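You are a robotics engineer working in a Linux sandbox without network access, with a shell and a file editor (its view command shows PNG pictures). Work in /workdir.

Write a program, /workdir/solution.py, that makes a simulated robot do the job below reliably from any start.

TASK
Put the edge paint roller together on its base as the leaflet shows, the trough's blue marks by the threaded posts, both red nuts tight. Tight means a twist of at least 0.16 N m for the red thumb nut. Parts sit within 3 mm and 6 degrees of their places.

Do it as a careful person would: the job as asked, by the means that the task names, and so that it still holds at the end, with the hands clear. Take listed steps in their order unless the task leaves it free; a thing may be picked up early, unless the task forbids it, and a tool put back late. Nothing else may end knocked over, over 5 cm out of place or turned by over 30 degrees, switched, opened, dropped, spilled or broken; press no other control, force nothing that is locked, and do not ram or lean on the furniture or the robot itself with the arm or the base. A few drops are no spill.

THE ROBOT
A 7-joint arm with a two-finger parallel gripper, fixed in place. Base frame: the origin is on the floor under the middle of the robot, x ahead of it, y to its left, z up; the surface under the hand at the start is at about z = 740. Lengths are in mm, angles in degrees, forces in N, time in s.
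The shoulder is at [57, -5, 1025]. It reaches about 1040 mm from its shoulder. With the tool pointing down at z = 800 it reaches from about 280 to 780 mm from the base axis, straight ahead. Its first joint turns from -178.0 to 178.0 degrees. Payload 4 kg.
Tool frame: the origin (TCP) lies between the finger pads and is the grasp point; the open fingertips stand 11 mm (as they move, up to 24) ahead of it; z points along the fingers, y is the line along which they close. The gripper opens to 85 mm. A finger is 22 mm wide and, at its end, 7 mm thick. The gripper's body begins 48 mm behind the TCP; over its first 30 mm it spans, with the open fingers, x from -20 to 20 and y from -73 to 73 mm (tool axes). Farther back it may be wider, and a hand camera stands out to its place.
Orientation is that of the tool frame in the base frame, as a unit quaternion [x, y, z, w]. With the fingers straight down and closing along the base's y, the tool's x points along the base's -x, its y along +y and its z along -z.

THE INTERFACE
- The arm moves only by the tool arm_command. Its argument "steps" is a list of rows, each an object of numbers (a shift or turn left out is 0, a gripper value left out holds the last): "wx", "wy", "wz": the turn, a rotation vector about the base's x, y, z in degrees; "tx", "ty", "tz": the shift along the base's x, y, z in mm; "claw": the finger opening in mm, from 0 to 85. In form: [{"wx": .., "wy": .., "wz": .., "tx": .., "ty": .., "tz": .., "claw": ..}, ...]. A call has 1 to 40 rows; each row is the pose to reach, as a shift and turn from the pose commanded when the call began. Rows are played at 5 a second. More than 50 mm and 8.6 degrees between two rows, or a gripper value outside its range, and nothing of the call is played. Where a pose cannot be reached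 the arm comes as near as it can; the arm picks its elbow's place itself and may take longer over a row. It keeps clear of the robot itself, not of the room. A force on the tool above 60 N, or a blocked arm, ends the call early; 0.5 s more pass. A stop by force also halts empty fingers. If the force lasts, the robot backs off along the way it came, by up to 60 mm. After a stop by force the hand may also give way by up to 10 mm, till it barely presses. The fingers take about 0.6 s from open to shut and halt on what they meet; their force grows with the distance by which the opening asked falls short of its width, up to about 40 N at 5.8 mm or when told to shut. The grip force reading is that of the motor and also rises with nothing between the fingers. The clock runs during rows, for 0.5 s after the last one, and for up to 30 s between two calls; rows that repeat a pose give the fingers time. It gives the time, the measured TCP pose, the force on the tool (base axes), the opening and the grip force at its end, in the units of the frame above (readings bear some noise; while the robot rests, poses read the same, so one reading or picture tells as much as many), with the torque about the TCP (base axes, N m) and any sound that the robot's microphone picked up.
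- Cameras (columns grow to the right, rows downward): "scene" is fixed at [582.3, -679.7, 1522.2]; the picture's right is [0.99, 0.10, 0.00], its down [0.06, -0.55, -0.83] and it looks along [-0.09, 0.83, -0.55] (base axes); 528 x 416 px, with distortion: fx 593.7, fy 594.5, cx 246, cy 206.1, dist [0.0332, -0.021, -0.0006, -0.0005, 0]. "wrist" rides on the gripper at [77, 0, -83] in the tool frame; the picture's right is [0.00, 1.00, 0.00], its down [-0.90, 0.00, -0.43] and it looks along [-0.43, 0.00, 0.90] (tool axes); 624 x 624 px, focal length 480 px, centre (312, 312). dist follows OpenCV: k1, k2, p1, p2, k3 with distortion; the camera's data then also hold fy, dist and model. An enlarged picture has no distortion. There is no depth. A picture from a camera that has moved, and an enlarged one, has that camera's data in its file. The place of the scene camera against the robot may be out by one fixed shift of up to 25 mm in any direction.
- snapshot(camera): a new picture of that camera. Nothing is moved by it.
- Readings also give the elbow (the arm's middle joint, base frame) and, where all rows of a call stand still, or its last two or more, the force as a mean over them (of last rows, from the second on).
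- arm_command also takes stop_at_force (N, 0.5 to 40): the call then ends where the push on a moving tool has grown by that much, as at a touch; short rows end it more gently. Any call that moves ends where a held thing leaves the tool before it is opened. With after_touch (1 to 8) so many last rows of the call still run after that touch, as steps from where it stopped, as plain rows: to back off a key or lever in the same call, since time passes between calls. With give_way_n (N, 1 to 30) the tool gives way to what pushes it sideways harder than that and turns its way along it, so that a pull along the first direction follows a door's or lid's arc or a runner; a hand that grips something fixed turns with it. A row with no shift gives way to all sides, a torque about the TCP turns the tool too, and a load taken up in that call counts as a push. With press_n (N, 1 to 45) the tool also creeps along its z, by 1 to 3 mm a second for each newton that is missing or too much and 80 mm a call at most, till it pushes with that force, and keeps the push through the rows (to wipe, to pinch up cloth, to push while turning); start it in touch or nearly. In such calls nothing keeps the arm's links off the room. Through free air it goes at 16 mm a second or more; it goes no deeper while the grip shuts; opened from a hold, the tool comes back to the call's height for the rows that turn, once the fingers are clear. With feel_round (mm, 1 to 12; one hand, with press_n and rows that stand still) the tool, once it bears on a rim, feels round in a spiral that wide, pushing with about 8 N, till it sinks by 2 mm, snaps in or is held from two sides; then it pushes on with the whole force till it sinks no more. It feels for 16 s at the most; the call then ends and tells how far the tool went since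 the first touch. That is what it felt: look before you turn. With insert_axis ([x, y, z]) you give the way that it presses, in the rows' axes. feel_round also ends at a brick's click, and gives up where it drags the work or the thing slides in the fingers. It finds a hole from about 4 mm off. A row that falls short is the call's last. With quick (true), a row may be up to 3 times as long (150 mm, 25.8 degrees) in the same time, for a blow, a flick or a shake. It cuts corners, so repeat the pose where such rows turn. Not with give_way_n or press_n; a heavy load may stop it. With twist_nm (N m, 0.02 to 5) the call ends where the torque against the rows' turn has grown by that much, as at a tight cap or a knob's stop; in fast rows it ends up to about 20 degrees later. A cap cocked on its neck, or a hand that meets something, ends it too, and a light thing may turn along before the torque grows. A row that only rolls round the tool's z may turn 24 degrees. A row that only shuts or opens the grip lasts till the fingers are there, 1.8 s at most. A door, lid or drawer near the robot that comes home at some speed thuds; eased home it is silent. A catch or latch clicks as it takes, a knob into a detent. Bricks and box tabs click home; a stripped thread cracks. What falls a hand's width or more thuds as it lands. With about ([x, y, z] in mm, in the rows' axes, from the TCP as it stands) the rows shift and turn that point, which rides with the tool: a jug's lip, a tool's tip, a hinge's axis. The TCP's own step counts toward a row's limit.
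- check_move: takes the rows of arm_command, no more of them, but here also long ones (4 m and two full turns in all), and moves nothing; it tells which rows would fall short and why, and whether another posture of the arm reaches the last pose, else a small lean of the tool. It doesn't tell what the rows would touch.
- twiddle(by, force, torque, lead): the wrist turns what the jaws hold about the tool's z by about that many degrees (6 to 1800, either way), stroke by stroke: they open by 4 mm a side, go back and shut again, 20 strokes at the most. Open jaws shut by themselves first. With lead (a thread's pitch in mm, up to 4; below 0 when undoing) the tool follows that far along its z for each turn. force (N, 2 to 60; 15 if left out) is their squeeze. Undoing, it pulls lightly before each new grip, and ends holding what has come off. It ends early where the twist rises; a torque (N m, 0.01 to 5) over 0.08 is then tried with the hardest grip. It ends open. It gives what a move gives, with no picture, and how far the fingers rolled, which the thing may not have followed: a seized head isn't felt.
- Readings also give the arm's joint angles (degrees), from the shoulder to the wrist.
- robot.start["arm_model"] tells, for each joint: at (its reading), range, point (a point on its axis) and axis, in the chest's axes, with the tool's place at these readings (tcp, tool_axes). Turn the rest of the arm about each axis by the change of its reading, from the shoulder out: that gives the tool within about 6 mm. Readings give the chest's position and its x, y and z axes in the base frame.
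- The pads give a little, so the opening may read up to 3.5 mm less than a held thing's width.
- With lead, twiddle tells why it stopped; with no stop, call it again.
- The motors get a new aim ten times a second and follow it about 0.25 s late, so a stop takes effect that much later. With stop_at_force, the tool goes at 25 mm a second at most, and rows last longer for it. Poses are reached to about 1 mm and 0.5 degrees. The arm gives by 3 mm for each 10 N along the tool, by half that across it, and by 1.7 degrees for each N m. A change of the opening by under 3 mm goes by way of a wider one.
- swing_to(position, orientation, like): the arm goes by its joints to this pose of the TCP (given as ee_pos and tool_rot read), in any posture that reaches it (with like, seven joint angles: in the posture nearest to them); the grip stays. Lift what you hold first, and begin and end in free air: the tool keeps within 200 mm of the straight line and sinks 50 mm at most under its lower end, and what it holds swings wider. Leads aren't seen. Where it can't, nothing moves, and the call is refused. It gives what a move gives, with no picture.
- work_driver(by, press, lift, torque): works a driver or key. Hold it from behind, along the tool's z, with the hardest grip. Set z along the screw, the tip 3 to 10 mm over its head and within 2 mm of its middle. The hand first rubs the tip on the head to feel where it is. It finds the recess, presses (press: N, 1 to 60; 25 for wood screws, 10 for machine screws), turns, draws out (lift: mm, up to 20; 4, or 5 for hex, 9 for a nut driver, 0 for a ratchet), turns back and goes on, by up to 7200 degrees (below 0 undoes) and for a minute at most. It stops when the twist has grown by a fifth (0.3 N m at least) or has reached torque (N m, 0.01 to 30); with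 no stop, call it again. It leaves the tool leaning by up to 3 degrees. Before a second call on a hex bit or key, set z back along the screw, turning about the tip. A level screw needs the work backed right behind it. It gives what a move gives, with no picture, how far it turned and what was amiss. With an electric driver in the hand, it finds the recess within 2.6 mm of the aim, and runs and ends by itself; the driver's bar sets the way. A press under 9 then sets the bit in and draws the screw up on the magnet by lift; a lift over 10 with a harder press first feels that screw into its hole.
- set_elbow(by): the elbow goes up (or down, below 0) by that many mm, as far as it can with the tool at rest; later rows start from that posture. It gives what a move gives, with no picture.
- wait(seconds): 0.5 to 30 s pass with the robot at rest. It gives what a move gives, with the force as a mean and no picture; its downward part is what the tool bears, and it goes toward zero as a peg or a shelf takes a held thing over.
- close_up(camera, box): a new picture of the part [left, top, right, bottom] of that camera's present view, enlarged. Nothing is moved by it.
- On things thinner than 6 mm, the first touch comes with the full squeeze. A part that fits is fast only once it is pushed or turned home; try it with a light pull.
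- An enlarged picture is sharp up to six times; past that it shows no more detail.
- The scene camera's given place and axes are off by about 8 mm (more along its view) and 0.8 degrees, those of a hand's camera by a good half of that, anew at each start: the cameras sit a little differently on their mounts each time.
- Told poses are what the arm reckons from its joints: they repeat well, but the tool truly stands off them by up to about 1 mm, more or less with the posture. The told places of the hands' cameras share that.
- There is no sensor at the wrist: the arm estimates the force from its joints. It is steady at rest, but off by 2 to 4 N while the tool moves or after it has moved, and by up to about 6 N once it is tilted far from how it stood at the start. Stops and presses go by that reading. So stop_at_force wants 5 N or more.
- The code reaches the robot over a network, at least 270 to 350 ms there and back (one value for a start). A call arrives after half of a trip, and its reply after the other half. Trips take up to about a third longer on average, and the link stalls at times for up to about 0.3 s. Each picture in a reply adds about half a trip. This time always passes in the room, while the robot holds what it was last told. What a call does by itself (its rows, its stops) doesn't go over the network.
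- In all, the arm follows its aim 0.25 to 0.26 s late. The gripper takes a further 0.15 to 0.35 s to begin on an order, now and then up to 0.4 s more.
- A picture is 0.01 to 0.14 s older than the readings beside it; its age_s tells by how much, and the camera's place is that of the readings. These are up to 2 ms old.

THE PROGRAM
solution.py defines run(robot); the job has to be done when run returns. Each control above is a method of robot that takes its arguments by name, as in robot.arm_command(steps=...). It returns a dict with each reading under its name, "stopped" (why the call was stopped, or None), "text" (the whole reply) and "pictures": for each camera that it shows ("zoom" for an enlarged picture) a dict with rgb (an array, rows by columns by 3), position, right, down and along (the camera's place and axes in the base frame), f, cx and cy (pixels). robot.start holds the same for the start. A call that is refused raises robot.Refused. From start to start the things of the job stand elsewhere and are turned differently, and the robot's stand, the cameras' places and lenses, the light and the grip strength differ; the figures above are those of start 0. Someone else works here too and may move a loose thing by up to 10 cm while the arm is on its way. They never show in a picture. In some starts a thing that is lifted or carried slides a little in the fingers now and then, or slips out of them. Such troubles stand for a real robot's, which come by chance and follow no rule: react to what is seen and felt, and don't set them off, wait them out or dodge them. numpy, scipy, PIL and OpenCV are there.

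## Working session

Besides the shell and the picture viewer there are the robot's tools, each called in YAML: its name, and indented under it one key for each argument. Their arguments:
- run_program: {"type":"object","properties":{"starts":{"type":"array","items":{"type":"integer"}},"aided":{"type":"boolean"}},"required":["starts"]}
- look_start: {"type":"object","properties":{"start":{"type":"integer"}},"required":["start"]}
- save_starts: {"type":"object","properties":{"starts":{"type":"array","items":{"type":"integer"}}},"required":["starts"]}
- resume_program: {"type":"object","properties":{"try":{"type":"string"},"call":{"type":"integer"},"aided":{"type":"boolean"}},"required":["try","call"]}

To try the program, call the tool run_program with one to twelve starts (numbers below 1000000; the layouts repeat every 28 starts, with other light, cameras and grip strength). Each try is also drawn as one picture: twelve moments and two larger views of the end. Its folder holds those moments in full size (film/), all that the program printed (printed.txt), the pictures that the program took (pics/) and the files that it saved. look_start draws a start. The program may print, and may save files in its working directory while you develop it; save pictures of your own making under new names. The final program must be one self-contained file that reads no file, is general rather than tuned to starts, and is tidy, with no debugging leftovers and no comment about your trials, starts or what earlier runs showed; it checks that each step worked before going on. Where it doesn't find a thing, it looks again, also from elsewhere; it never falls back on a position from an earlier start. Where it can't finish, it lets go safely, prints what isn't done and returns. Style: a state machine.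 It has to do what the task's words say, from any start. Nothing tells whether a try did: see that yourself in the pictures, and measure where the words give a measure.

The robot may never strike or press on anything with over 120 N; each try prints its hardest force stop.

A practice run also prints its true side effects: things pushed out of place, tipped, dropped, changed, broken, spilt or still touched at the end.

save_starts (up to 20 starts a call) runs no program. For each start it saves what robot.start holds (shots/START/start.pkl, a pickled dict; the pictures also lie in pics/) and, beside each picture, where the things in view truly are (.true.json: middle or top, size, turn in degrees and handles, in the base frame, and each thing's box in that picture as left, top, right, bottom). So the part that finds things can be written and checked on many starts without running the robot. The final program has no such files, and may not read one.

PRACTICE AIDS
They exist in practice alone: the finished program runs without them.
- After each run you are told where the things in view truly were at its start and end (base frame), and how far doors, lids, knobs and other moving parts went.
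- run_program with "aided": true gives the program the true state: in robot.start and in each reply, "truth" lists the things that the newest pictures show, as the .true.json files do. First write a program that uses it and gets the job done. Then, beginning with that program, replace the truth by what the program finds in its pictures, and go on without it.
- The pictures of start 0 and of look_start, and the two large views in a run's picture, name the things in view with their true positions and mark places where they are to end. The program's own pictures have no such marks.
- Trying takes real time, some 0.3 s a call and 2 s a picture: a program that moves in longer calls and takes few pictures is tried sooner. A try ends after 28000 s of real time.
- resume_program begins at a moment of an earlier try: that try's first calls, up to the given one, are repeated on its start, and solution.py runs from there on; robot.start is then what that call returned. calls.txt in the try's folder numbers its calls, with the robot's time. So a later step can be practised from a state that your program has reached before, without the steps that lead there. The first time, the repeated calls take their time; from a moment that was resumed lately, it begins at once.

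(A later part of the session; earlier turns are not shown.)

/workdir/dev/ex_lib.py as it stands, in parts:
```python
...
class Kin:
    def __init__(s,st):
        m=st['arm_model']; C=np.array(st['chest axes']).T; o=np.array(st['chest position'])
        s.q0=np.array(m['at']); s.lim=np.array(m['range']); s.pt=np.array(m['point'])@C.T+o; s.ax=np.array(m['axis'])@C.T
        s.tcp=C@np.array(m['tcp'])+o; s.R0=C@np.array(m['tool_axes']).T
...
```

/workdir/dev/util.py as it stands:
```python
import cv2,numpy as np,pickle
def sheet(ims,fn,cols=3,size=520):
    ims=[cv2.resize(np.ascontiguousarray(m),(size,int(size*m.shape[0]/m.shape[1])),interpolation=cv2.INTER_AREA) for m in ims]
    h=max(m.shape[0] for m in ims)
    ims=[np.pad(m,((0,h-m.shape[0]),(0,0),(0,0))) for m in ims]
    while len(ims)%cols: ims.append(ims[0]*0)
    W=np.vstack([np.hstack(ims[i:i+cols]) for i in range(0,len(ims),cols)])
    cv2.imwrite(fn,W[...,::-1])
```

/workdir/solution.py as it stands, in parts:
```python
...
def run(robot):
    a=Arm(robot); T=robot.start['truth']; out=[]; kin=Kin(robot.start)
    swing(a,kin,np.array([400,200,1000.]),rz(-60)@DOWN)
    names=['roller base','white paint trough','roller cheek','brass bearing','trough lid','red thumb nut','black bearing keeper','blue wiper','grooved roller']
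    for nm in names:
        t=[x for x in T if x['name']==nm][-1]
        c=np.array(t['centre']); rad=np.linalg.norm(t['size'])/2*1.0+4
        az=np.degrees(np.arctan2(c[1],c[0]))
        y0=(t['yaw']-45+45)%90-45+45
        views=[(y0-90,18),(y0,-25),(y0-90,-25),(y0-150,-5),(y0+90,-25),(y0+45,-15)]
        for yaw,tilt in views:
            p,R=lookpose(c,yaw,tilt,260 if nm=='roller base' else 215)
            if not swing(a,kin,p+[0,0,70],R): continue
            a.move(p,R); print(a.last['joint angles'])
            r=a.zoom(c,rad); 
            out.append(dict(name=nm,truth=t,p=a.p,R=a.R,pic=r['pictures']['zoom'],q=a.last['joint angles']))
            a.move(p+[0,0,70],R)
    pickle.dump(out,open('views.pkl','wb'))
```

View /workdir/tmp/a.png

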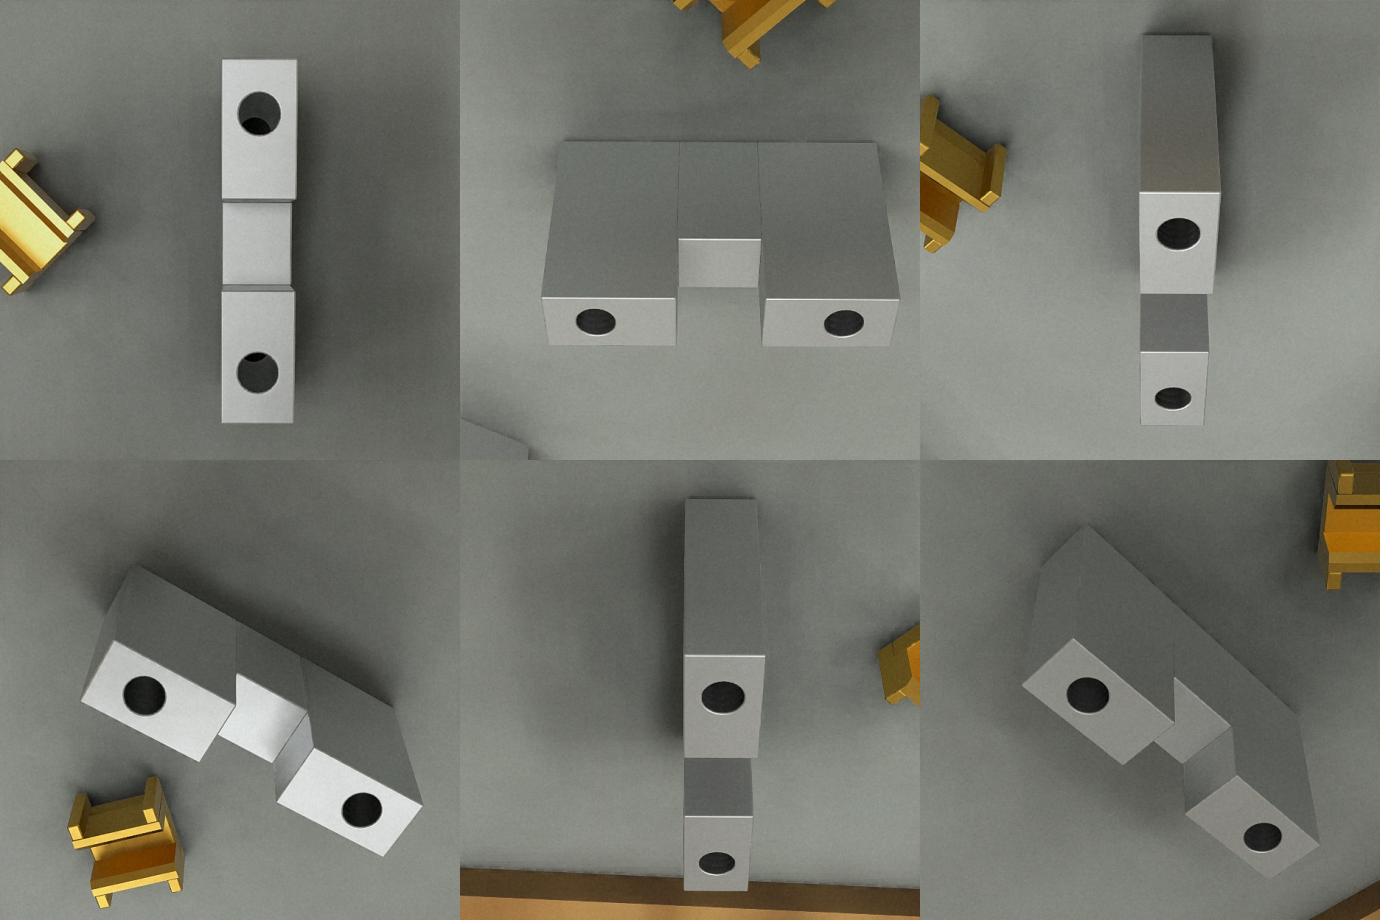

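View /workdir/tmp/b.png

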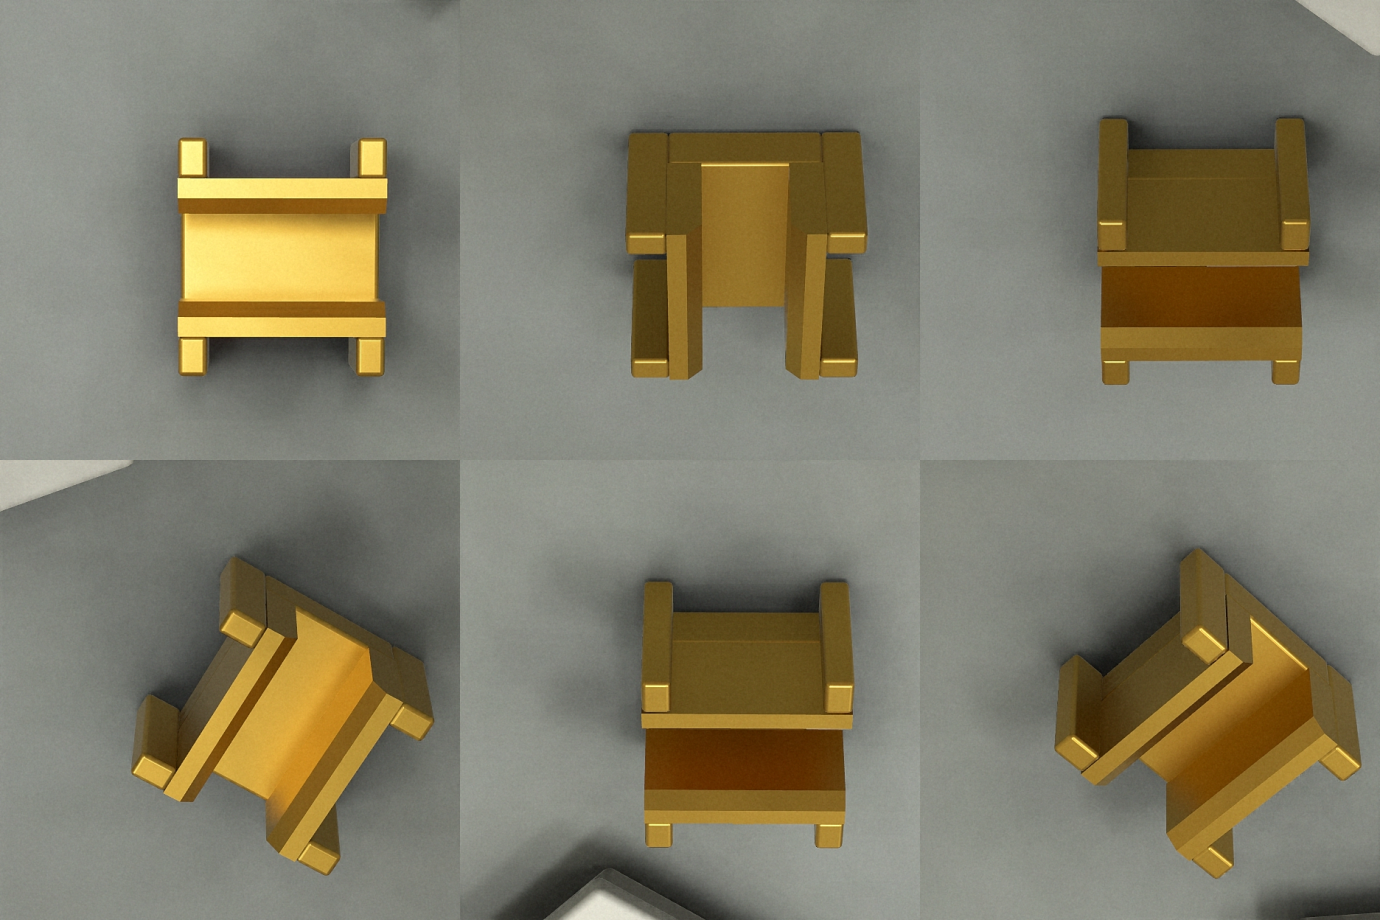

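View /workdir/tmp/c.png

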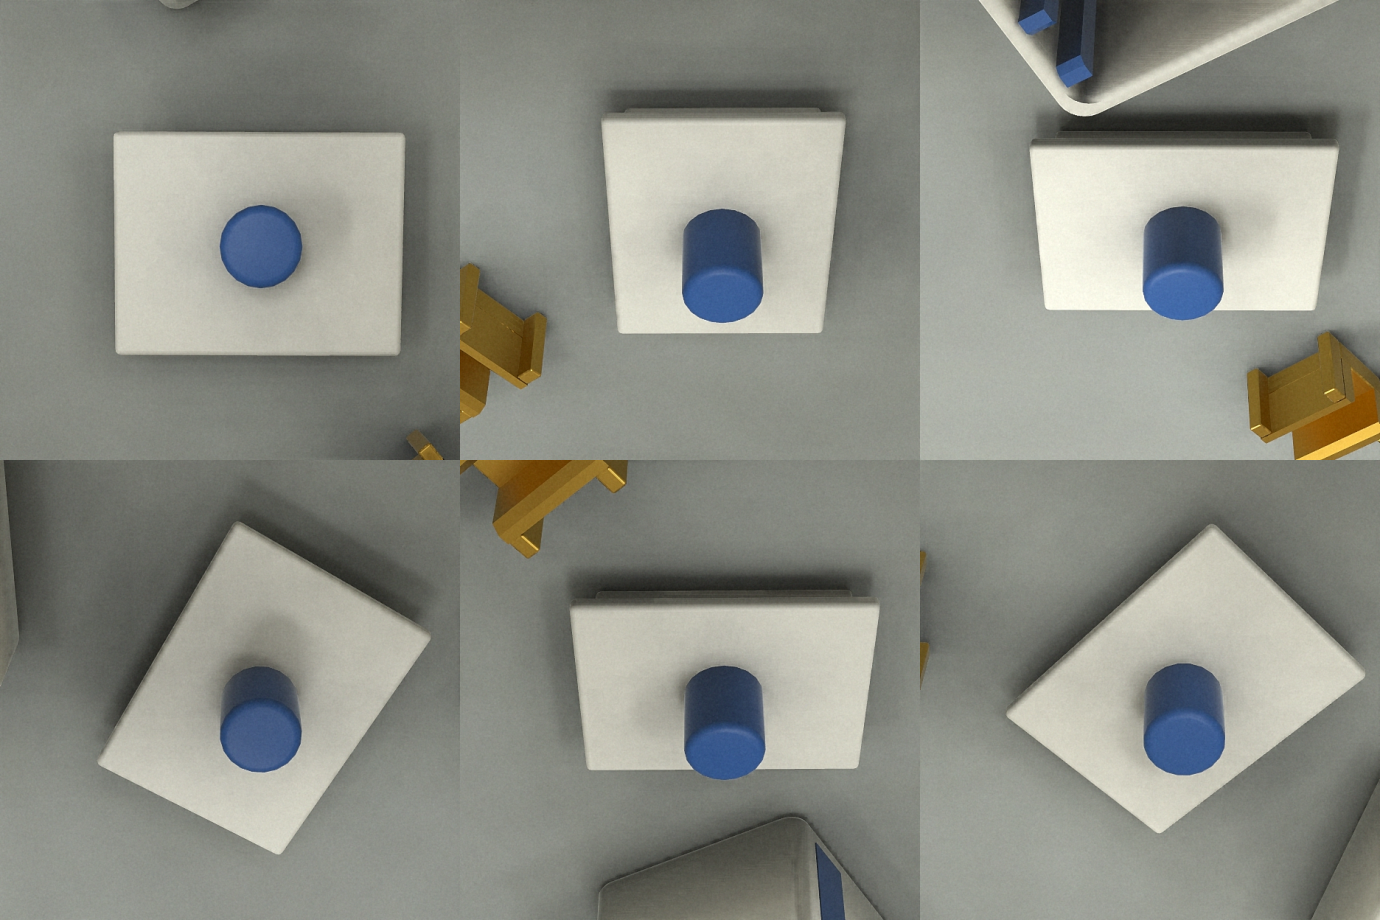

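```bash
cd /workdir; python3 - <<'EOF'
import sys; sys.path.insert(0,'dev')
from util import *
v=pickle.load(open('runs/006_start2/views.pkl','rb'))
g=lambda n,idx:[[x['pic']['rgb'] for x in v if x['name']==n][i] for i in idx]
sheet(g('red thumb nut',[0,1,3])+g('black bearing keeper',[0,1,2]),'tmp/a.png',size=460)
sheet(g('blue wiper',[0,1,2])+g('grooved roller',[0,1,2]),'tmp/b.png',size=460)
sheet(g('roller base',[0,1])+g('white paint trough',[0,1]),'tmp/c.png',size=624,cols=2)
EOF
```

```text
(no output)
```

View /workdir/tmp/a.png

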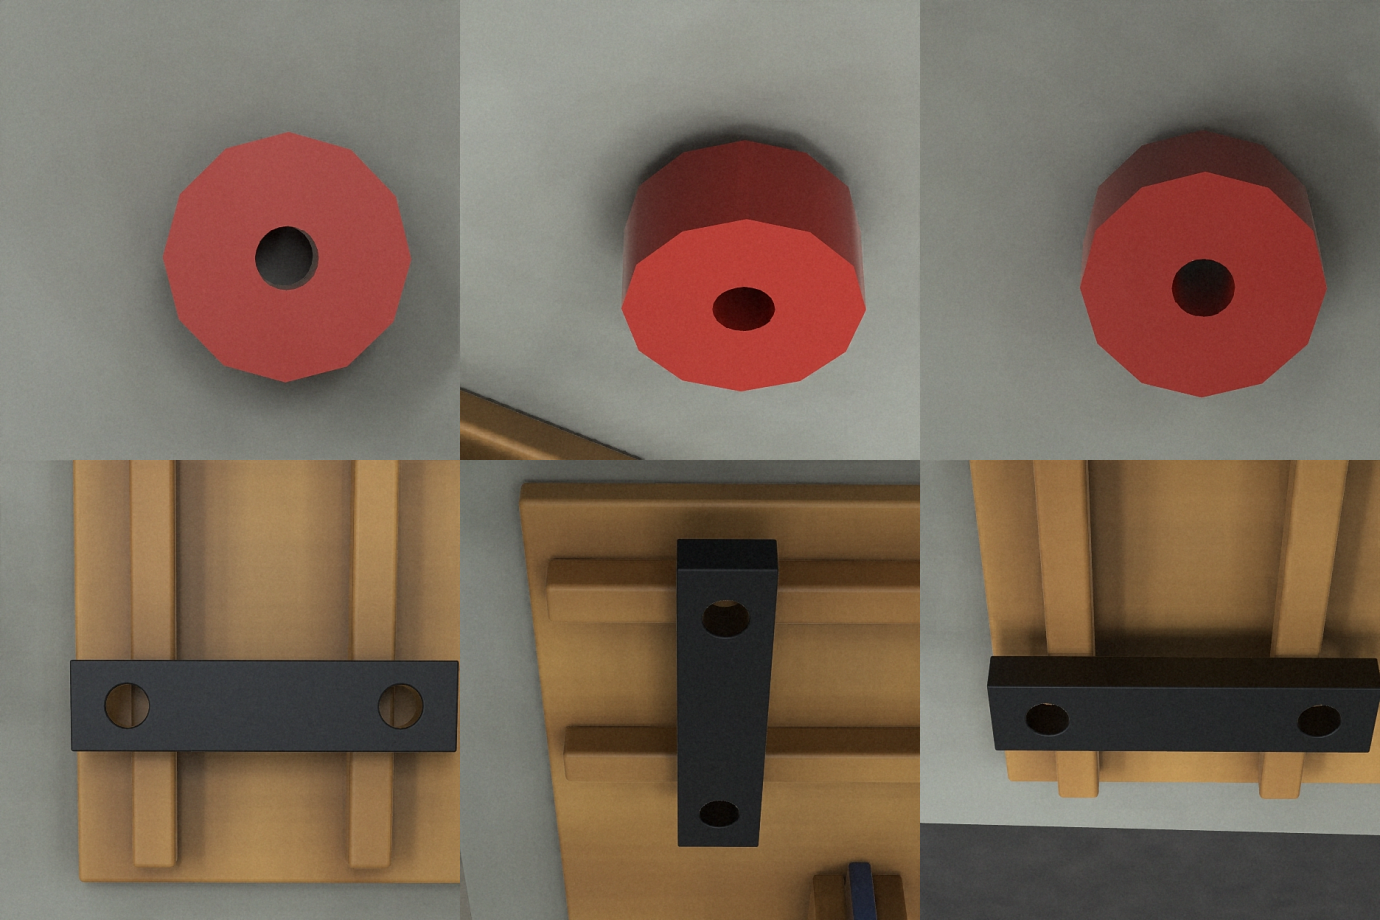

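View /workdir/tmp/b.png

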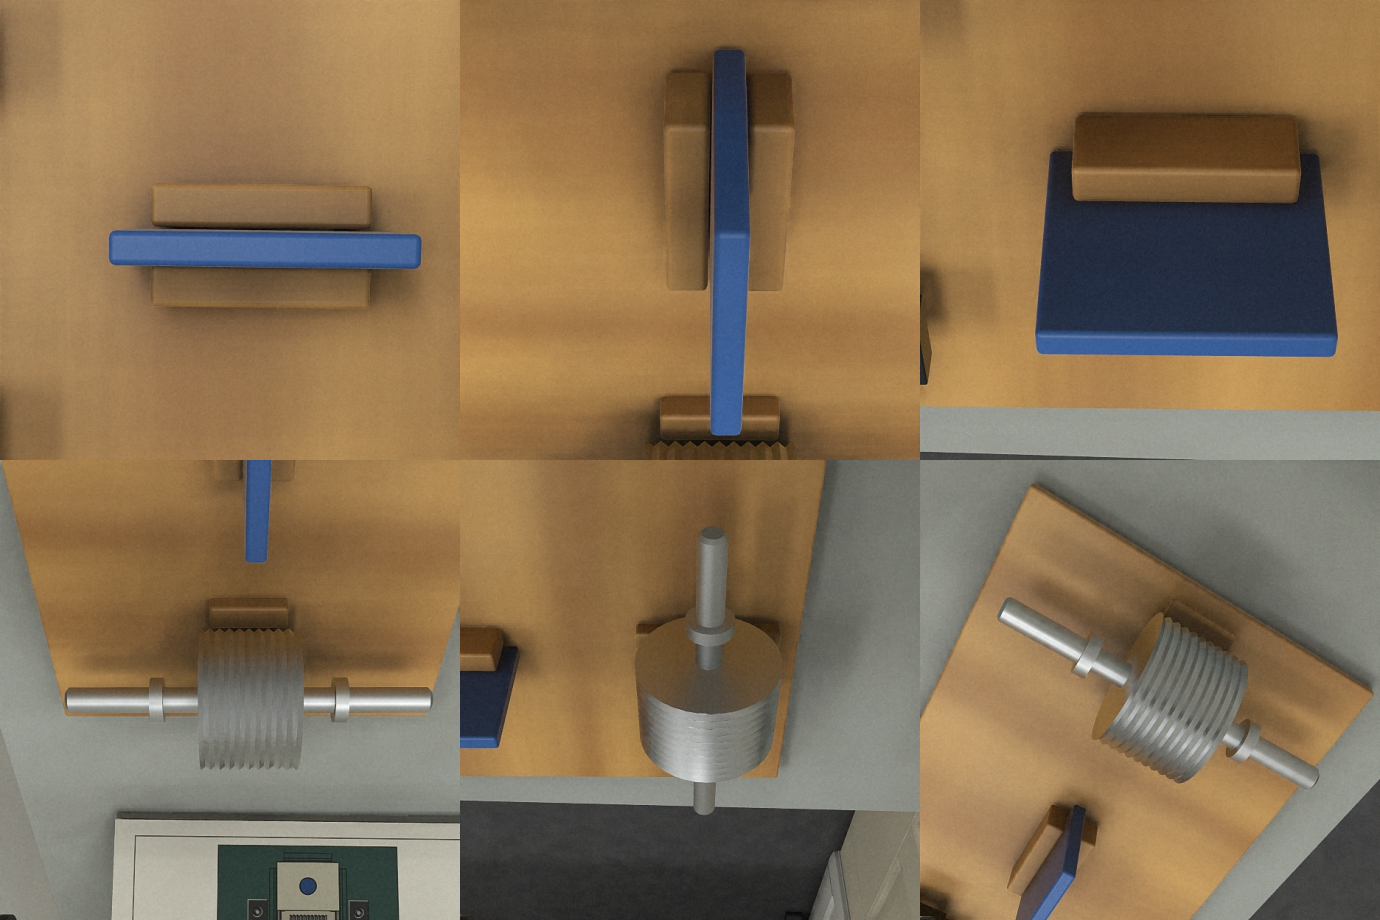

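View /workdir/tmp/c.png

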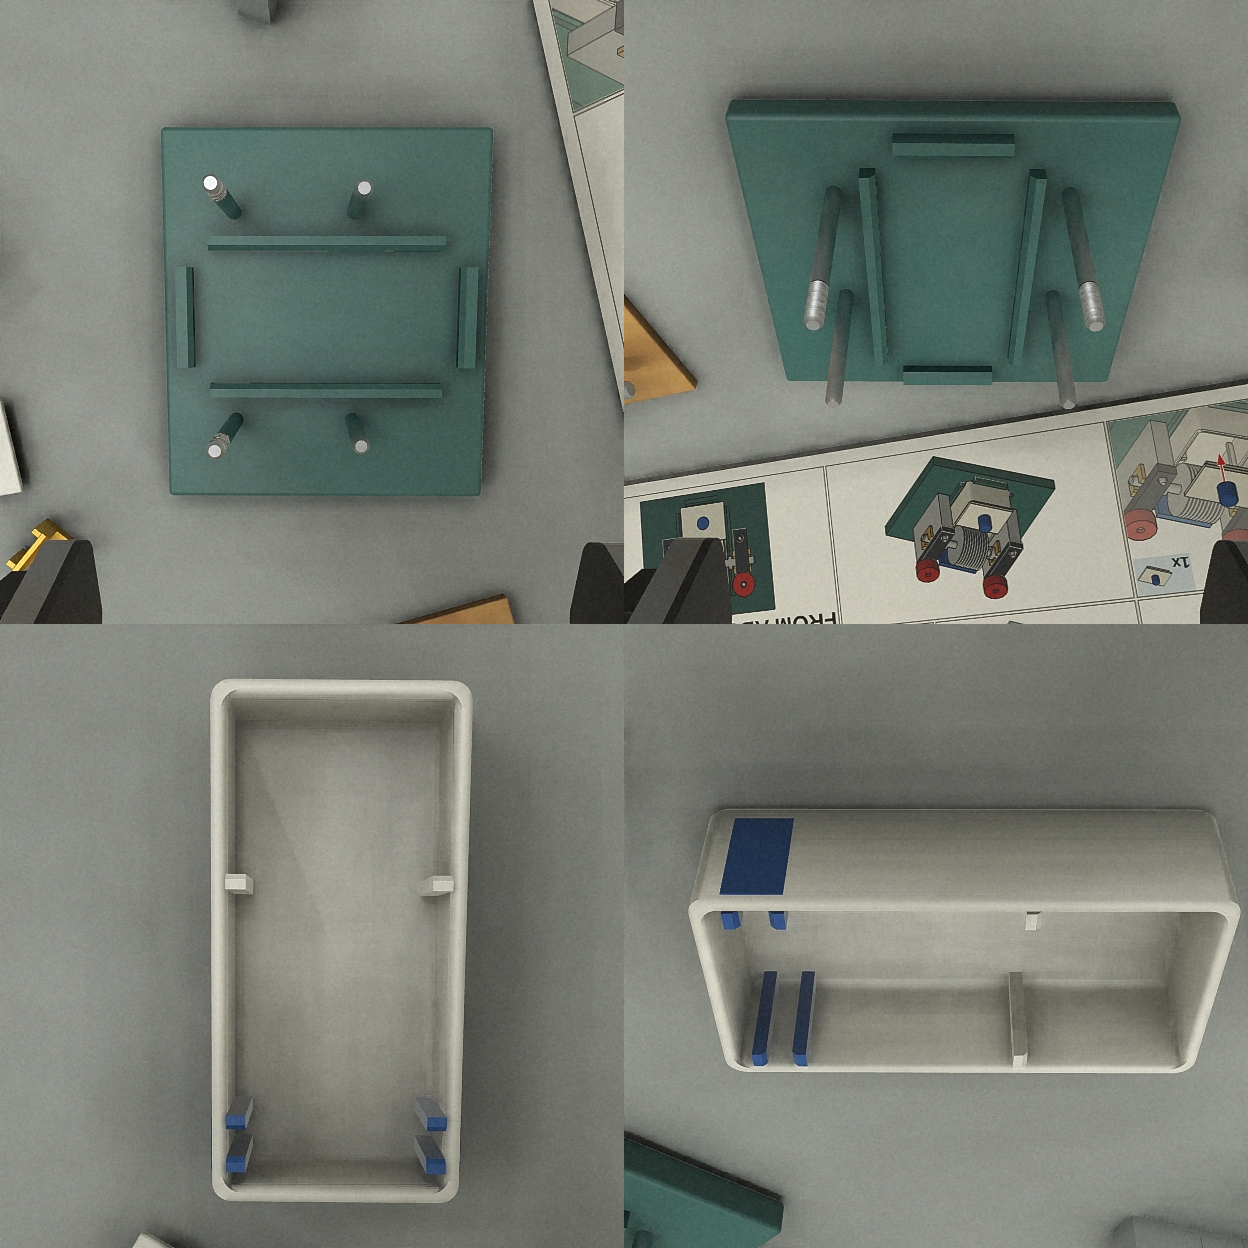

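```bash
cd /workdir; mkdir -p dev/src; cat > dev/src/00_head.py <<'EOF'
"""Puts the edge paint roller together on its base.

Lengths are in mm, angles in degrees, forces in N. A pose is a 4 x 4 matrix.
"""
import itertools
from dataclasses import dataclass, field

import cv2
import numpy as np
from scipy.optimize import least_squares
from scipy.spatial.transform import Rotation

# ---------------------------------------------------------------- geometry

X, Y, Z = np.eye(3)


def unit(v):
    v = np.asarray(v, float)
    return v / (np.linalg.norm(v, axis=-1, keepdims=True) + 1e-12)


def turn(rotvec):
    """The pose that turns about the origin by a rotation vector."""
    pose = np.eye(4)
    pose[:3, :3] = cv2.Rodrigues(np.radians(np.asarray(rotvec, float)))[0]
    return pose


def shift(x=0.0, y=0.0, z=0.0):
    pose = np.eye(4)
    pose[:3, 3] = x, y, z
    return pose


def frame(x_axis, y_axis, z_axis, origin=(0, 0, 0)):
    pose = np.eye(4)
    pose[:3] = np.column_stack([x_axis, y_axis, z_axis, origin])
    return pose


def inverse(pose):
    rot = pose[:3, :3]
    return frame(*rot, -rot.T @ pose[:3, 3])


def carry(pose, points):
    return np.asarray(points, float) @ pose[:3, :3].T + pose[:3, 3]


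def nudged(pose, step, pivot=(0, 0, 0)):
    """The pose shifted by step[:3] and turned by step[3:] about its own point pivot."""
    centre = carry(pose, pivot)
    return shift(*(centre + step[:3])) @ turn(step[3:]) @ shift(*-centre) @ pose


def offset(start, end, pivot=(0, 0, 0)):
    """The step with which nudged takes start to end."""
    spin = Rotation.from_matrix(end[:3, :3] @ start[:3, :3].T).as_rotvec(degrees=True)
    return np.r_[carry(end, pivot) - carry(start, pivot), spin]


def apart(start, end, pivot=(0, 0, 0)):
    """Distance and angle between two poses."""
    step = offset(start, end, pivot)
    return np.linalg.norm(step[:3]), np.linalg.norm(step[3:])


def heading(v):
    return np.degrees(np.arctan2(v[1], v[0]))


def wrap(angle):
    return (angle + 180) % 360 - 180


EOF
cat > dev/src/10_shape.py <<'EOF'
# ------------------------------------------------------------------ shapes

UPRIGHT = np.eye(4)
ALONG_X = frame(Y, Z, X)
ALONG_Y = frame(Z, X, Y)


class Shape:
    """A rigid thing: convex solids, and sampled edges that a camera can see.

    An edge sample holds the centre of its rounding, its tangent, the normals
    of the two faces that meet there and the radius of the rounding.
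    """

    def __init__(self, spacing):
        self.spacing = spacing
        self.samples = np.zeros((0, 13))
        self.solids = []
        self.corners = []

    def _edge(self, at, points, tangent, first, second, radius):
        points, tangent, first, second = np.broadcast_arrays(points, tangent, first, second)
        bend = 1 + np.sum(first * second, axis=1, keepdims=True)
        core = carry(at, points - radius * (first + second) / bend)
        axes = [v @ at[:3, :3].T for v in (tangent, first, second)]
        rows = np.column_stack([core, *axes, np.full(len(core), radius)])
        self.samples = np.vstack([self.samples, rows])

    def line(self, a, b, first, second, radius=0.0, at=UPRIGHT, trim=0.0):
        a, b = np.array(a, float), np.array(b, float)
        length, tangent = np.linalg.norm(b - a) - 2 * trim, unit(b - a)
        count = max(1, int(length / self.spacing + 0.37))
        steps = trim + length * (np.arange(count) + 0.5) / count
        self._edge(at, a + steps[:, None] * tangent, tangent, first, second, radius)

    def ring(self, size, z, face, radius=0.0, at=UPRIGHT, hole=False):
        count = max(14, int(2 * np.pi * size / self.spacing))
        angle = 2 * np.pi * (np.arange(count) + 0.5) / count
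        out = np.column_stack([np.cos(angle), np.sin(angle), np.zeros(count)])
        self._edge(at, size * out + z * Z, np.cross(Z, out), face * Z, -out if hole else out, radius)

    def solid(self, outline, low, high, at=UPRIGHT):
        """A convex prism without edges; the outline runs anticlockwise."""
        points = np.column_stack([outline, np.zeros(len(outline))])
        sides = np.cross(unit(np.roll(points, -1, axis=0) - points), Z)
        normals = np.vstack([sides, Z, -Z]) @ at[:3, :3].T
        levels = np.r_[np.sum(sides * points, axis=1), high, -low] + normals @ at[:3, 3]
        self.solids.append((normals, levels))
        self.corners.append(carry(at, np.vstack([points + low * Z, points + high * Z])))
        return points, sides

    def prism(self, outline, low, high, radius=0.0, at=UPRIGHT, uprights=True):
        points, sides = self.solid(outline, low, high, at)
        for i, (a, b) in enumerate(zip(points, np.roll(points, -1, axis=0))):
            self.line(a + high * Z, b + high * Z, sides[i], Z, radius, at, radius)
            self.line(a + low * Z, b + low * Z, sides[i], -Z, radius, at, radius)
            if uprights:
                self.line(a + low * Z, a + high * Z, sides[i - 1], sides[i], radius, at, radius)

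    def box(self, xs, ys, zs, radius=0.0, at=UPRIGHT, edges=True):
        (x0, x1), (y0, y1) = sorted(xs), sorted(ys)
        outline = [(x0, y0), (x1, y0), (x1, y1), (x0, y1)]
        if edges:
            self.prism(outline, *zs, radius, at)
        else:
            self.solid(outline, *zs, at)

    def flanks(self, size, low, high, at=UPRIGHT, trim=0.0):
        """The two outlines of a cylinder, wherever it is seen from."""
        for a, b in ((low, high), (high, low)):
            self.line(a * Z, b * Z, 0 * Z, 0 * Z, size, at, trim)

    def cylinder(self, size, low, high, radius=0.0, at=UPRIGHT, ends=(-1, 1)):
        self.solid(polygon(size, 12), low, high, at)
        self.flanks(size, low, high, at, radius)
        for face in ends:
            self.ring(size, high if face > 0 else low, face, radius, at)

    def depth(self, points):
        """How far points lie outside the shape (below 0: inside)."""
        return np.min([np.max(points @ n.T - d, axis=-1) for n, d in self.solids], axis=0)

    def finish(self):
        """Drops the samples that are buried, or lie on a flat seam between solids."""
        core, tangent, first, second, radius = np.split(self.samples, [3, 6, 9, 12], axis=1)
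        bend = 1 + np.sum(first * second, axis=1, keepdims=True)
        sharp = core + radius * (first + second) / bend
        angle = 2 * np.pi * (np.arange(24) + 0.5)[:, None, None] / 24
        around = sharp + 0.1 * (np.cos(angle) * first + np.sin(angle) * np.cross(tangent, first))
        filled = np.sum(self.depth(around) < 0, axis=0)
        self.samples = self.samples[~first.any(axis=1) | ((filled != 12) & (filled != 24))]
        self.hull = np.vstack(self.corners)
        self.centre = (self.hull.min(axis=0) + self.hull.max(axis=0)) / 2
        self.radius = np.linalg.norm(self.hull - self.centre, axis=1).max()
        return self

    def hides(self, points, eye, margin):
        """Which points the shape, grown by margin, hides from the eye."""
        hidden = np.zeros(len(points), bool)
        for normals, levels in self.solids:
            near = points @ normals.T - levels - margin
            slope = normals @ eye - levels - margin - near
            cross = -near / np.where(np.abs(slope) < 1e-9, 1e-9, slope)
            enter = np.where(slope <= -1e-9, cross, 0).max(axis=1)
            leave = np.where(slope > -1e-9, cross, 1).min(axis=1)
            hidden |= np.maximum(enter, 0) < np.minimum(leave, 1)
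        return hidden

    def contour(self, eye):
        """Where each sample shows from the eye, whether it faces it, and whether it is a crease."""
        core, tangent, first, second, radius = np.split(self.samples, [3, 6, 9, 12], axis=1)
        sight = unit(eye - core)
        facing = np.array([np.sum(first * sight, axis=1), np.sum(second * sight, axis=1)])
        crease = facing.min(axis=0) > 0
        side = unit(np.cross(tangent, sight))
        side[np.sum(side * (first + second), axis=1) < 0] *= -1
        side[crease] = unit(first + second)[crease]
        return core + radius * side, facing.max(axis=0) >= 0, crease


def polygon(size, count):
    angle = 2 * np.pi * np.arange(count) / count
    return size * np.column_stack([np.cos(angle), np.sin(angle)])


def span(half):
    return -half, half


EOF
cat > dev/src/30_view.py <<'EOF'
# ---------------------------------------------------------------- pictures

class View:
    """One picture with the camera that took it and what stands in its way."""

    DIRECTIONS = 12
    CHANNELS = np.array([[0.33, 0.34, 0.33], [0.7, -0.7, 0.0], [0.4, 0.4, -0.8]], np.float32)

    def __init__(self, picture, camera, blockers=(), tool=None):
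        self.rgb = np.ascontiguousarray(picture["rgb"], np.uint8)
        self.focal = picture["f"]
        self.middle = np.array([picture["cx"], picture["cy"]]) - 0.5
        self.size = np.array(self.rgb.shape[1::-1])
        self.camera, self.tool = camera, tool
        self.blockers = list(blockers)
        light = 110 * np.log(self.rgb.astype(np.float32) + 25)
        self.tone = cv2.GaussianBlur(light @ self.CHANNELS.T, (0, 0), 0.8)
        self._gaps = self._hsv = None

    def project(self, points):
        local = carry(inverse(self.camera), points)
        return self.focal * local[..., :2] / np.maximum(local[..., 2:], 1.0) + self.middle

    def on_level(self, pixels, z):
        """Where the rays through pixels meet the level z."""
        flat = (np.asarray(pixels, float) - self.middle) / self.focal
        rays = flat @ self.camera[:3, :2].T + self.camera[:3, 2]
        return self.camera[:3, 3] + rays * (z - self.camera[2, 3]) / np.minimum(rays[..., 2:], -1e-3)

    def scale(self, point):
        """Pixels per mm at a point."""
        return self.focal / max(carry(inverse(self.camera), point)[2], 1.0)

    def within(self, pixels, border=4):
        return np.all((pixels >= border) & (pixels <= self.size - 1 - border), axis=-1)

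    def sees(self, points, others=()):
        """Which points are in the picture and not behind something known."""
        seen = self.within(self.project(points))
        for shape, pose, margin in itertools.chain(self.blockers, others):
            back = inverse(pose)
            seen[seen] = ~shape.hides(carry(back, points[seen]), carry(back, self.camera[:3, 3]), margin)
        return seen

    def edges_of(self, shape, pose, others=()):
        """Indices, places (in the shape's frame) and weights of the edge samples in sight."""
        eye = carry(inverse(pose), self.camera[:3, 3])
        points, seen, crease = shape.contour(eye)
        rounding = shape.samples[:, 12] * shape.samples[:, 6:9].any(axis=1)
        lifted = points + 0.45 * rounding[:, None] * unit(shape.samples[:, 6:9] + shape.samples[:, 9:12])
        seen[seen] = ~shape.hides(lifted[seen], eye, -0.1)
        seen[seen] = self.sees(carry(pose, points[seen]), others)
        weight = np.where(crease, 0.6 / (1 + 4 * rounding ** 2), 1.0)
        return np.flatnonzero(seen), points[seen], weight[seen]

    def across(self, pose, points, tangents):
        """Pixels of edge samples and the picture's directions across them."""
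        pixels = self.project(carry(pose, points))
        along = unit(self.project(carry(pose, points + 0.05 * tangents)) - pixels)
        return pixels, along[:, ::-1] * (1, -1)

    def nearest_edge(self, pixels, normals, reach):
        """How far along each normal the picture has an edge, and how clear it is (0 to 1)."""
        steps = np.arange(-reach - 2, reach + 3)
        sideways = normals[:, ::-1] * (1, -1)
        grid = pixels[:, None] + steps[:, None] * normals[:, None]
        profile = np.mean([cv2.remap(self.tone, (grid + k * sideways[:, None]).astype(np.float32), None,
                                     cv2.INTER_LINEAR, borderMode=cv2.BORDER_REPLICATE)
                           for k in (-3, -1.5, 0, 1.5, 3)], axis=0)
        slope = np.linalg.norm(profile[:, 2:] - profile[:, :-2], axis=2) / 2
        before, here, after = slope[:, :-2], slope[:, 1:-1], slope[:, 2:]
        strongest = cv2.dilate(slope, np.ones((1, 9), np.uint8))[:, 1:-1]
        peak = (here >= before) & (here > after) & (here > 1.3) & (here > 0.3 * strongest)
        clear = peak * here / (here + 3)
        best = np.argmax(clear * np.exp(-1.5 * (steps[2:-2] / reach) ** 2), axis=1)
        a, b, c, clear = (v[np.arange(len(best)), best] for v in (before, here, after, clear))
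        return best - reach + np.clip(0.5 * (a - c) / np.minimum(a - 2 * b + c, -1e-6), -0.5, 0.5), clear

    def gaps(self):
        """For each edge direction, every pixel's distance from an edge that runs so."""
        if self._gaps is None:
            smooth = cv2.GaussianBlur(self.tone, (0, 0), 0.8)
            dx, dy = (cv2.Sobel(smooth, cv2.CV_32F, *order) for order in ((1, 0), (0, 1)))
            channel = np.argmax(dx ** 2 + dy ** 2, axis=2)[..., None]
            dx, dy = (np.take_along_axis(d, channel, 2)[..., 0] for d in (dx, dy))
            floor = max(9.0, 2.5 * float(np.percentile(np.hypot(dx, dy), 35)))
            edge = cv2.Canny((8 * dx).astype(np.int16), (8 * dy).astype(np.int16),
                             8 * floor, 16 * floor, L2gradient=True) > 0
            angle = np.degrees(np.arctan2(dy, dx))
            self._gaps = np.array([
                cv2.distanceTransform(
                    (~(edge & (np.abs(wrap(2 * angle - 360 * k / self.DIRECTIONS)) < 36))).astype(np.uint8),
                    cv2.DIST_L2, 3).clip(0, 60).round().astype(np.uint8)
                for k in range(self.DIRECTIONS)])
        return self._gaps


@dataclass
class Match:
    """Edge samples of a shape paired with lines in one picture."""
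    view: View
    index: np.ndarray
    points: np.ndarray
    normals: np.ndarray
    levels: np.ndarray
    weight: np.ndarray
    clear: np.ndarray

    def errors(self, pose):
        return np.sum(self.normals * self.view.project(carry(pose, self.points)), axis=1) - self.levels


def match_edges(view, shape, pose, reach, others=()):
    index, points, weight = view.edges_of(shape, pose, others)
    if len(index) < 6:
        return None
    pixels, normals = view.across(pose, points, shape.samples[index, 3:6])
    found, clear = view.nearest_edge(pixels, normals, reach)
    return Match(view, index, points, normals, np.sum(normals * pixels, axis=1) + found, weight, clear)


def refine(views, shape, pose, freedom, others=(), axes=UPRIGHT, reaches=(7, 5, 4, 3, 3)):
    """Fits a pose to the edges in the views.

    freedom tells how far it may plausibly shift along and turn about the
    given axes. Returns the pose and the share of its edges that were found.
    """
    start, share = pose, 0.0
    basis = np.kron(np.eye(2), axes[:3, :3]) * np.asarray(freedom, float)
    for reach in reaches:
        matches = [m for m in (match_edges(v, shape, pose, reach, others) for v in views) if m]
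        if not matches:
            return start, 0.0
        weight = np.concatenate([m.weight for m in matches])
        clear = np.concatenate([m.clear for m in matches])

        def errors(trial):
            return np.concatenate([m.errors(trial) for m in matches])

        error = errors(pose)
        slopes = np.column_stack([(errors(nudged(pose, 0.01 * b, shape.centre)) - error) / 0.01 for b in basis.T])
        drift = np.linalg.solve(basis, offset(start, pose, shape.centre))
        step = np.zeros(6)
        for spread in (0.5 * reach, 0.3 * reach, 0.2 * reach):
            trust = 0.5 * weight * clear / (1 + ((error + slopes @ step) / spread) ** 2)
            step = -np.linalg.solve(slopes.T * trust @ slopes + np.eye(6), slopes.T * trust @ error + drift)
        pose = nudged(pose, basis @ step, shape.centre)
        share = np.sum(weight * (clear > 0) * (np.abs(errors(pose)) < 1.3)) / np.sum(weight)
    return pose, float(share)


EOF
cat > dev/meas_models.py <<'EOF'
class P(dict):
    __getattr__=dict.__getitem__
HALF=turn(180*Z)
def m_base(p):
    s=Shape(3.0)
    s.box(span(p.hx),span(p.hy),(0,p.h),p.r)
    for at in (UPRIGHT,HALF):
        s.prism([(p.h,p.sx0),(p.h+p.rc,p.sx0),(p.h+p.rh,p.sx1),(p.h+p.rh,p.sx2),(p.h,p.sx2)],-p.sl,p.sl,at=at@ALONG_Y)
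        s.prism([(p.ey0,p.h),(p.ey2,p.h),(p.ey2,p.h+p.rh),(p.ey1,p.h+p.rh),(p.ey0,p.h+p.rc)],-p.el,p.el,at=at@ALONG_X)
    for x in span(p.px):
        for y,top in ((p.y1,p.t1),(p.y2,p.t2)):
            s.cylinder(p.pr,p.h,top-1.5,at=shift(x,y),ends=())
            s.ring(p.tr,top,1,at=shift(x,y))
    return s.finish()
def m_trough(p):
    s=Shape(2.5)
    for at in (UPRIGHT,HALF):
        s.box((p.ix,p.hx),span(p.hy-2),(0,p.h),at=at,edges=False)
        s.box(span(p.hx-2),(p.iy,p.hy),(0,p.h),at=at,edges=False)
        for z,f,r in ((p.h,Z,p.r),(0,-Z,p.rb)):
            s.line((p.hx,-48,z),(p.hx,48,z),X,f,r,at); s.line((-21,p.hy,z),(21,p.hy,z),Y,f,r,at)
        s.line((p.ix,-48,p.h),(p.ix,48,p.h),-X,Z,p.r,at); s.line((-21,p.iy,p.h),(21,p.iy,p.h),-Y,Z,p.r,at)
    s.box(span(24),span(51),(0,p.fl),edges=False)
    for sx in (1,-1):
        for y0,y1,t in ((p.a0,p.a1,p.at),(p.b0,p.b1,p.at),(p.c0,p.c1,p.ct)):
            s.box((sx*p.rx,sx*23),(y0,y1),(p.fl,t))
    return s.finish()
def m_cheek(p):
    s=Shape(2.0)
    s.box(span(p.hx),span(p.n),(0,p.nz))
    for k in (1,-1):
        s.box(span(p.hx),(k*p.n,k*p.hy),(0,p.h))
        s.ring(p.hr,p.h,1,at=shift(0,k*p.hp),hole=True)
    return s.finish()
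def m_bearing(p):
    s=Shape(1.0)
    s.box(span(p.hx),span(p.g),(0,p.fl))
    for at in (UPRIGHT,HALF):
        s.prism([(p.g,0),(p.w,0),(p.w,p.h),(p.c,p.h),(p.g,p.cz)],-p.hx,p.hx,at=at@ALONG_X)
        for k in (1,-1): s.box((k*p.e0,k*p.hx),(p.w,p.hy),(0,p.eh),0.4,at=at)
    return s.finish()
def m_lid(p):
    s=Shape(2.0)
    s.box(span(p.hx),span(p.hy),(p.z0,p.z1),p.r)
    s.box(span(p.px),(p.py0,p.py1),(0,p.z0))
    s.cylinder(p.kr,p.z1,p.h,p.rr,at=shift(0,p.ky),ends=(1,))
    s.ring(p.kr,p.z1+.2,-1,at=shift(0,p.ky))
    return s.finish()
def m_nut(p):
    s=Shape(1.5)
    s.prism(polygon(p.R,12),0,p.h,uprights=False); s.ring(p.hr,p.h,1,hole=True)
    return s.finish()
def m_keeper(p):
    s=Shape(2.0)
    s.box(span(p.hx),span(p.hy),(0,p.h))
    for k in (1,-1): s.ring(p.hr,p.h,1,at=shift(0,k*p.hp),hole=True)
    return s.finish()
def m_wiper(p):
    s=Shape(1.5); s.box(span(p.hx),span(p.hy),(0,p.h),p.r); return s.finish()
def m_roller(p):
    s=Shape(2.0); at=shift(z=22)@ALONG_X
    s.cylinder(p.R,-p.w,p.w,at=at)
    for a in (at,HALF@at):
        s.cylinder(p.sr,p.w,p.c0,at=a,ends=()); s.cylinder(p.cr,p.c0,p.c1,at=a); s.cylinder(p.sr,p.c1,p.L,0.8,at=a,ends=(1,))
    return s.finish()
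MODELS={'roller base':(m_base,P(hx=75,hy=66,h=10,r=1.5,sx0=27,sx1=29,sx2=32,rc=3,rh=6,sl=47,ey0=54,ey1=56,ey2=61,el=20,px=42,y1=35,y2=-13,t1=81,t2=71,pr=3,tr=2.2)),
'white paint trough':(m_trough,P(hx=26,hy=53,h=30,ix=23,iy=50,r=1.4,rb=1.4,fl=3,rx=19,a0=36,a1=39,b0=45,b1=48,at=28,c0=-15,c1=-12,ct=29)),
'roller cheek':(m_cheek,P(hx=7,hy=34,h=46,n=8.5,nz=30,hr=4,hp=24)),
'brass bearing':(m_bearing,P(hx=10.5,hy=12,g=4.5,w=8,h=15.5,c=6,cz=12.5,fl=4,e0=7.6,eh=14)),
'trough lid':(m_lid,P(hx=26,hy=20,z0=4,z1=7,r=1,px=22,py0=-16,py1=16,kr=7,h=24,rr=1,ky=0)),
'red thumb nut':(m_nut,P(R=13,h=15,hr=3.3)),
'black bearing keeper':(m_keeper,P(hx=8,hy=34,h=8,hr=4,hp=24)),
'blue wiper':(m_wiper,P(hx=22.5,hy=2.5,h=42,r=1)),
'grooved roller':(m_roller,P(R=22,w=16,sr=4,c0=27,c1=31,cr=7,L=57))}
EOF
cat >> dev/util.py <<'EOF'
def load(g,*names):
    import glob
    for f in sorted(glob.glob('/workdir/dev/src/*.py')):
        if not names or any(n in f for n in names): exec(compile(open(f).read(),f,'exec'),g)
def overlay(g,view,items,others=(),up=1):
    im=cv2.resize(view.rgb,None,fx=up,fy=up,interpolation=cv2.INTER_CUBIC)
    for shape,pose in items:
        m=g['match_edges'](view,shape,pose,3,others)
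        if m is None: continue
        px=view.project(g['carry'](pose,m.points)); ok=(np.abs(m.errors(pose))<1.3)&(m.clear>0)
        for p,o in zip(px,ok): cv2.circle(im,tuple(np.round(((p+.5)*up-.5)*16).astype(int).tolist()),20,(0,255,0) if o else (255,0,255),-1,cv2.LINE_AA,4)
    return im
EOF
cat > dev/meas.py <<'EOF'
import sys; sys.path.insert(0,'/workdir/dev')
from util import *
load(globals(),'00_','10_','30_'); exec(open('/workdir/dev/meas_models.py').read())
np.set_printoptions(precision=2,suppress=True,linewidth=200)
V=pickle.load(open('/workdir/runs/006_start2/views.pkl','rb'))
def cam(p):
    c=frame(p['right'],p['down'],p['along'],p['position']); c[:3,:3]=Rotation.from_matrix(c[:3,:3]).as_matrix(); return c
poses={}; views=[]
for v in V:
    w=View(v['pic'],cam(v['pic'])); w.told=w.camera.copy(); w.name=v['name']; w.f0=w.focal; views.append(w)
    t=v['truth']; poses[w.name]=shift(*t['centre'][:2],t['foot_top_z'][0])@turn(t['yaw']*Z)
shapes={n:f(p) for n,(f,p) in MODELS.items()}
def coarse(w,shape,pose,R):
    idx,pts,wt=w.edges_of(shape,pose); px,n=w.across(pose,pts,shape.samples[idx,3:6])
    b=np.round(heading(n.T)/15).astype(int)%12; G=w.gaps()
    o=np.array(list(itertools.product(range(-R,R+1,3),repeat=2)))
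    q=np.clip(np.round(px[None]+o[:,None]).astype(int),0,623)
    sc=(np.exp(-(G[b,q[...,1],q[...,0]]/5.)**2)*wt).sum(1)/wt.sum()
    return o[sc.argmax()],sc.max()
obs=[]
for w in views:
    c=carry(poses[w.name],shapes[w.name].centre)
    o,s=coarse(w,shapes[w.name],poses[w.name],int(12*w.scale(c))); obs.append((w,c,w.project(c)+o)); w._gaps=None
def res(x):
    out=[]
    for w,c,u in obs:
        w.camera=w.told@nudged(np.eye(4),x); out+=list((w.project(c)-u)/w.scale(c))
    return np.r_[out,x[:3]/10,x[3:]/1]
r=least_squares(res,np.zeros(6),loss='cauchy'); print(r.x,np.median(np.abs(res(r.x))))
# joint fit: mount(6)+focal, per-view shift(3), per-part pose(3), shape parameters
names=list(MODELS); x_m=np.r_[r.x,0]; x_v=np.zeros((len(views),3))
def setcam(w,xm,xv):
    w.camera=shift(*xv)@w.told@nudged(np.eye(4),xm[:6]); w.focal=w.f0*(1+xm[6]/100)
P0={n:dict(MODELS[n][1]) for n in names}
cols={}; k=7+3*len(views)
for n in names: cols[n]=k; k+=3+len(P0[n])
for it,reach in enumerate([14,10,8,6,5,4,4,3,3,3]):
    H=np.zeros((k,k)); g=np.zeros(k)
    pert={}
    for n in names:
        f,p=MODELS[n]; shapes[n]=f(p); pert[n]=[f(P(p,**{a:p[a]+1e-4})) for a in p]
    st=[]
    for i,w in enumerate(views):
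        n=w.name; setcam(w,x_m,x_v[i]); T=poses[n]
        m=match_edges(w,shapes[n],T,reach); e=m.errors(T); J=np.zeros((len(e),k))
        for j in range(7): setcam(w,x_m+1e-3*np.eye(7)[j],x_v[i]); J[:,j]=(m.errors(T)-e)/1e-3
        for j in range(3): setcam(w,x_m,x_v[i]+1e-3*np.eye(3)[j]); J[:,7+3*i+j]=(m.errors(T)-e)/1e-3
        setcam(w,x_m,x_v[i])
        for j,a in enumerate((0,1,5)): J[:,cols[n]+j]=(m.errors(nudged(T,1e-3*np.eye(6)[a]))-e)/1e-3
        eye=carry(inverse(T),w.camera[:3,3])
        if it>1:
          for j,s2 in enumerate(pert[n]):
            if len(s2.samples)!=len(shapes[n].samples): continue
            m.points=s2.contour(eye)[0][m.index]; J[:,cols[n]+3+j]=np.clip((m.errors(T)-e)/1e-4,-30,30)
        wt=m.weight*m.clear/(1+(e/(0.3*reach))**2)*.3
        H+=J.T*wt@J; g+=J.T*wt@e; st.append(np.mean((np.abs(e)<1.3)&(m.clear>0)))
    sig=np.r_[[5]*3,[1]*3,1,[.3]*3*len(views)]; cur=np.r_[x_m,x_v.ravel()]
    for n in names:
        sig=np.r_[sig,5,5,5,[1.]*len(P0[n])]; cur=np.r_[cur,0,0,0,[MODELS[n][1][a]-P0[n][a] for a in P0[n]]]
    d=-np.linalg.solve(H+np.diag(1/sig**2),g+cur/sig**2)
    x_m+=d[:7]; x_v+=d[7:7+3*len(views)].reshape(-1,3)
    for n in names:
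        c=cols[n]; poses[n]=nudged(poses[n],np.r_[d[c:c+2],0,0,0,d[c+2]])
        for j,a in enumerate(P0[n]): MODELS[n][1][a]+=d[c+3+j]
    print(it,x_m,x_v.std(0),np.mean(st))
for n in names: print(n,poses[n][:3,3],heading(poses[n][:,0]).round(2),' '.join('%s=%.2f'%kv for kv in MODELS[n][1].items()))
print(x_v[:18].T)
ims={}
for i,w in enumerate(views): setcam(w,x_m,x_v[i]); ims.setdefault(w.name,[]).append(overlay(globals(),w,[(shapes[w.name],poses[w.name])]))
pickle.dump(ims,open('/workdir/tmp/ims.pkl','wb'))
pickle.dump(([(w.name,w.camera,w.focal) for w in views],poses),open('/workdir/tmp/meas.pkl','wb'))
sheet([ims[n][i] for n,i in (('roller base',3),('white paint trough',3),('brass bearing',3),('trough lid',1),('roller cheek',5),('grooved roller',2))],'/workdir/tmp/a.png',size=520)
EOF
time python3 dev/meas.py
```

```text
[ -0.23 -24.95 189.05   0.47  -0.4   -0.04] 0.4675215207576241Traceback (most recent call last):
  File "/workdir/dev/meas.py", line 45, in <module>
    m=match_edges(w,shapes[n],T,reach); e=m.errors(T); J=np.zeros((len(e),k))
                                          ^^^^^^^^
AttributeError: 'NoneType' object has no attribute 'errors'

real	0m10.110s
user	0m9.503s
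sys	0m0.715s
```

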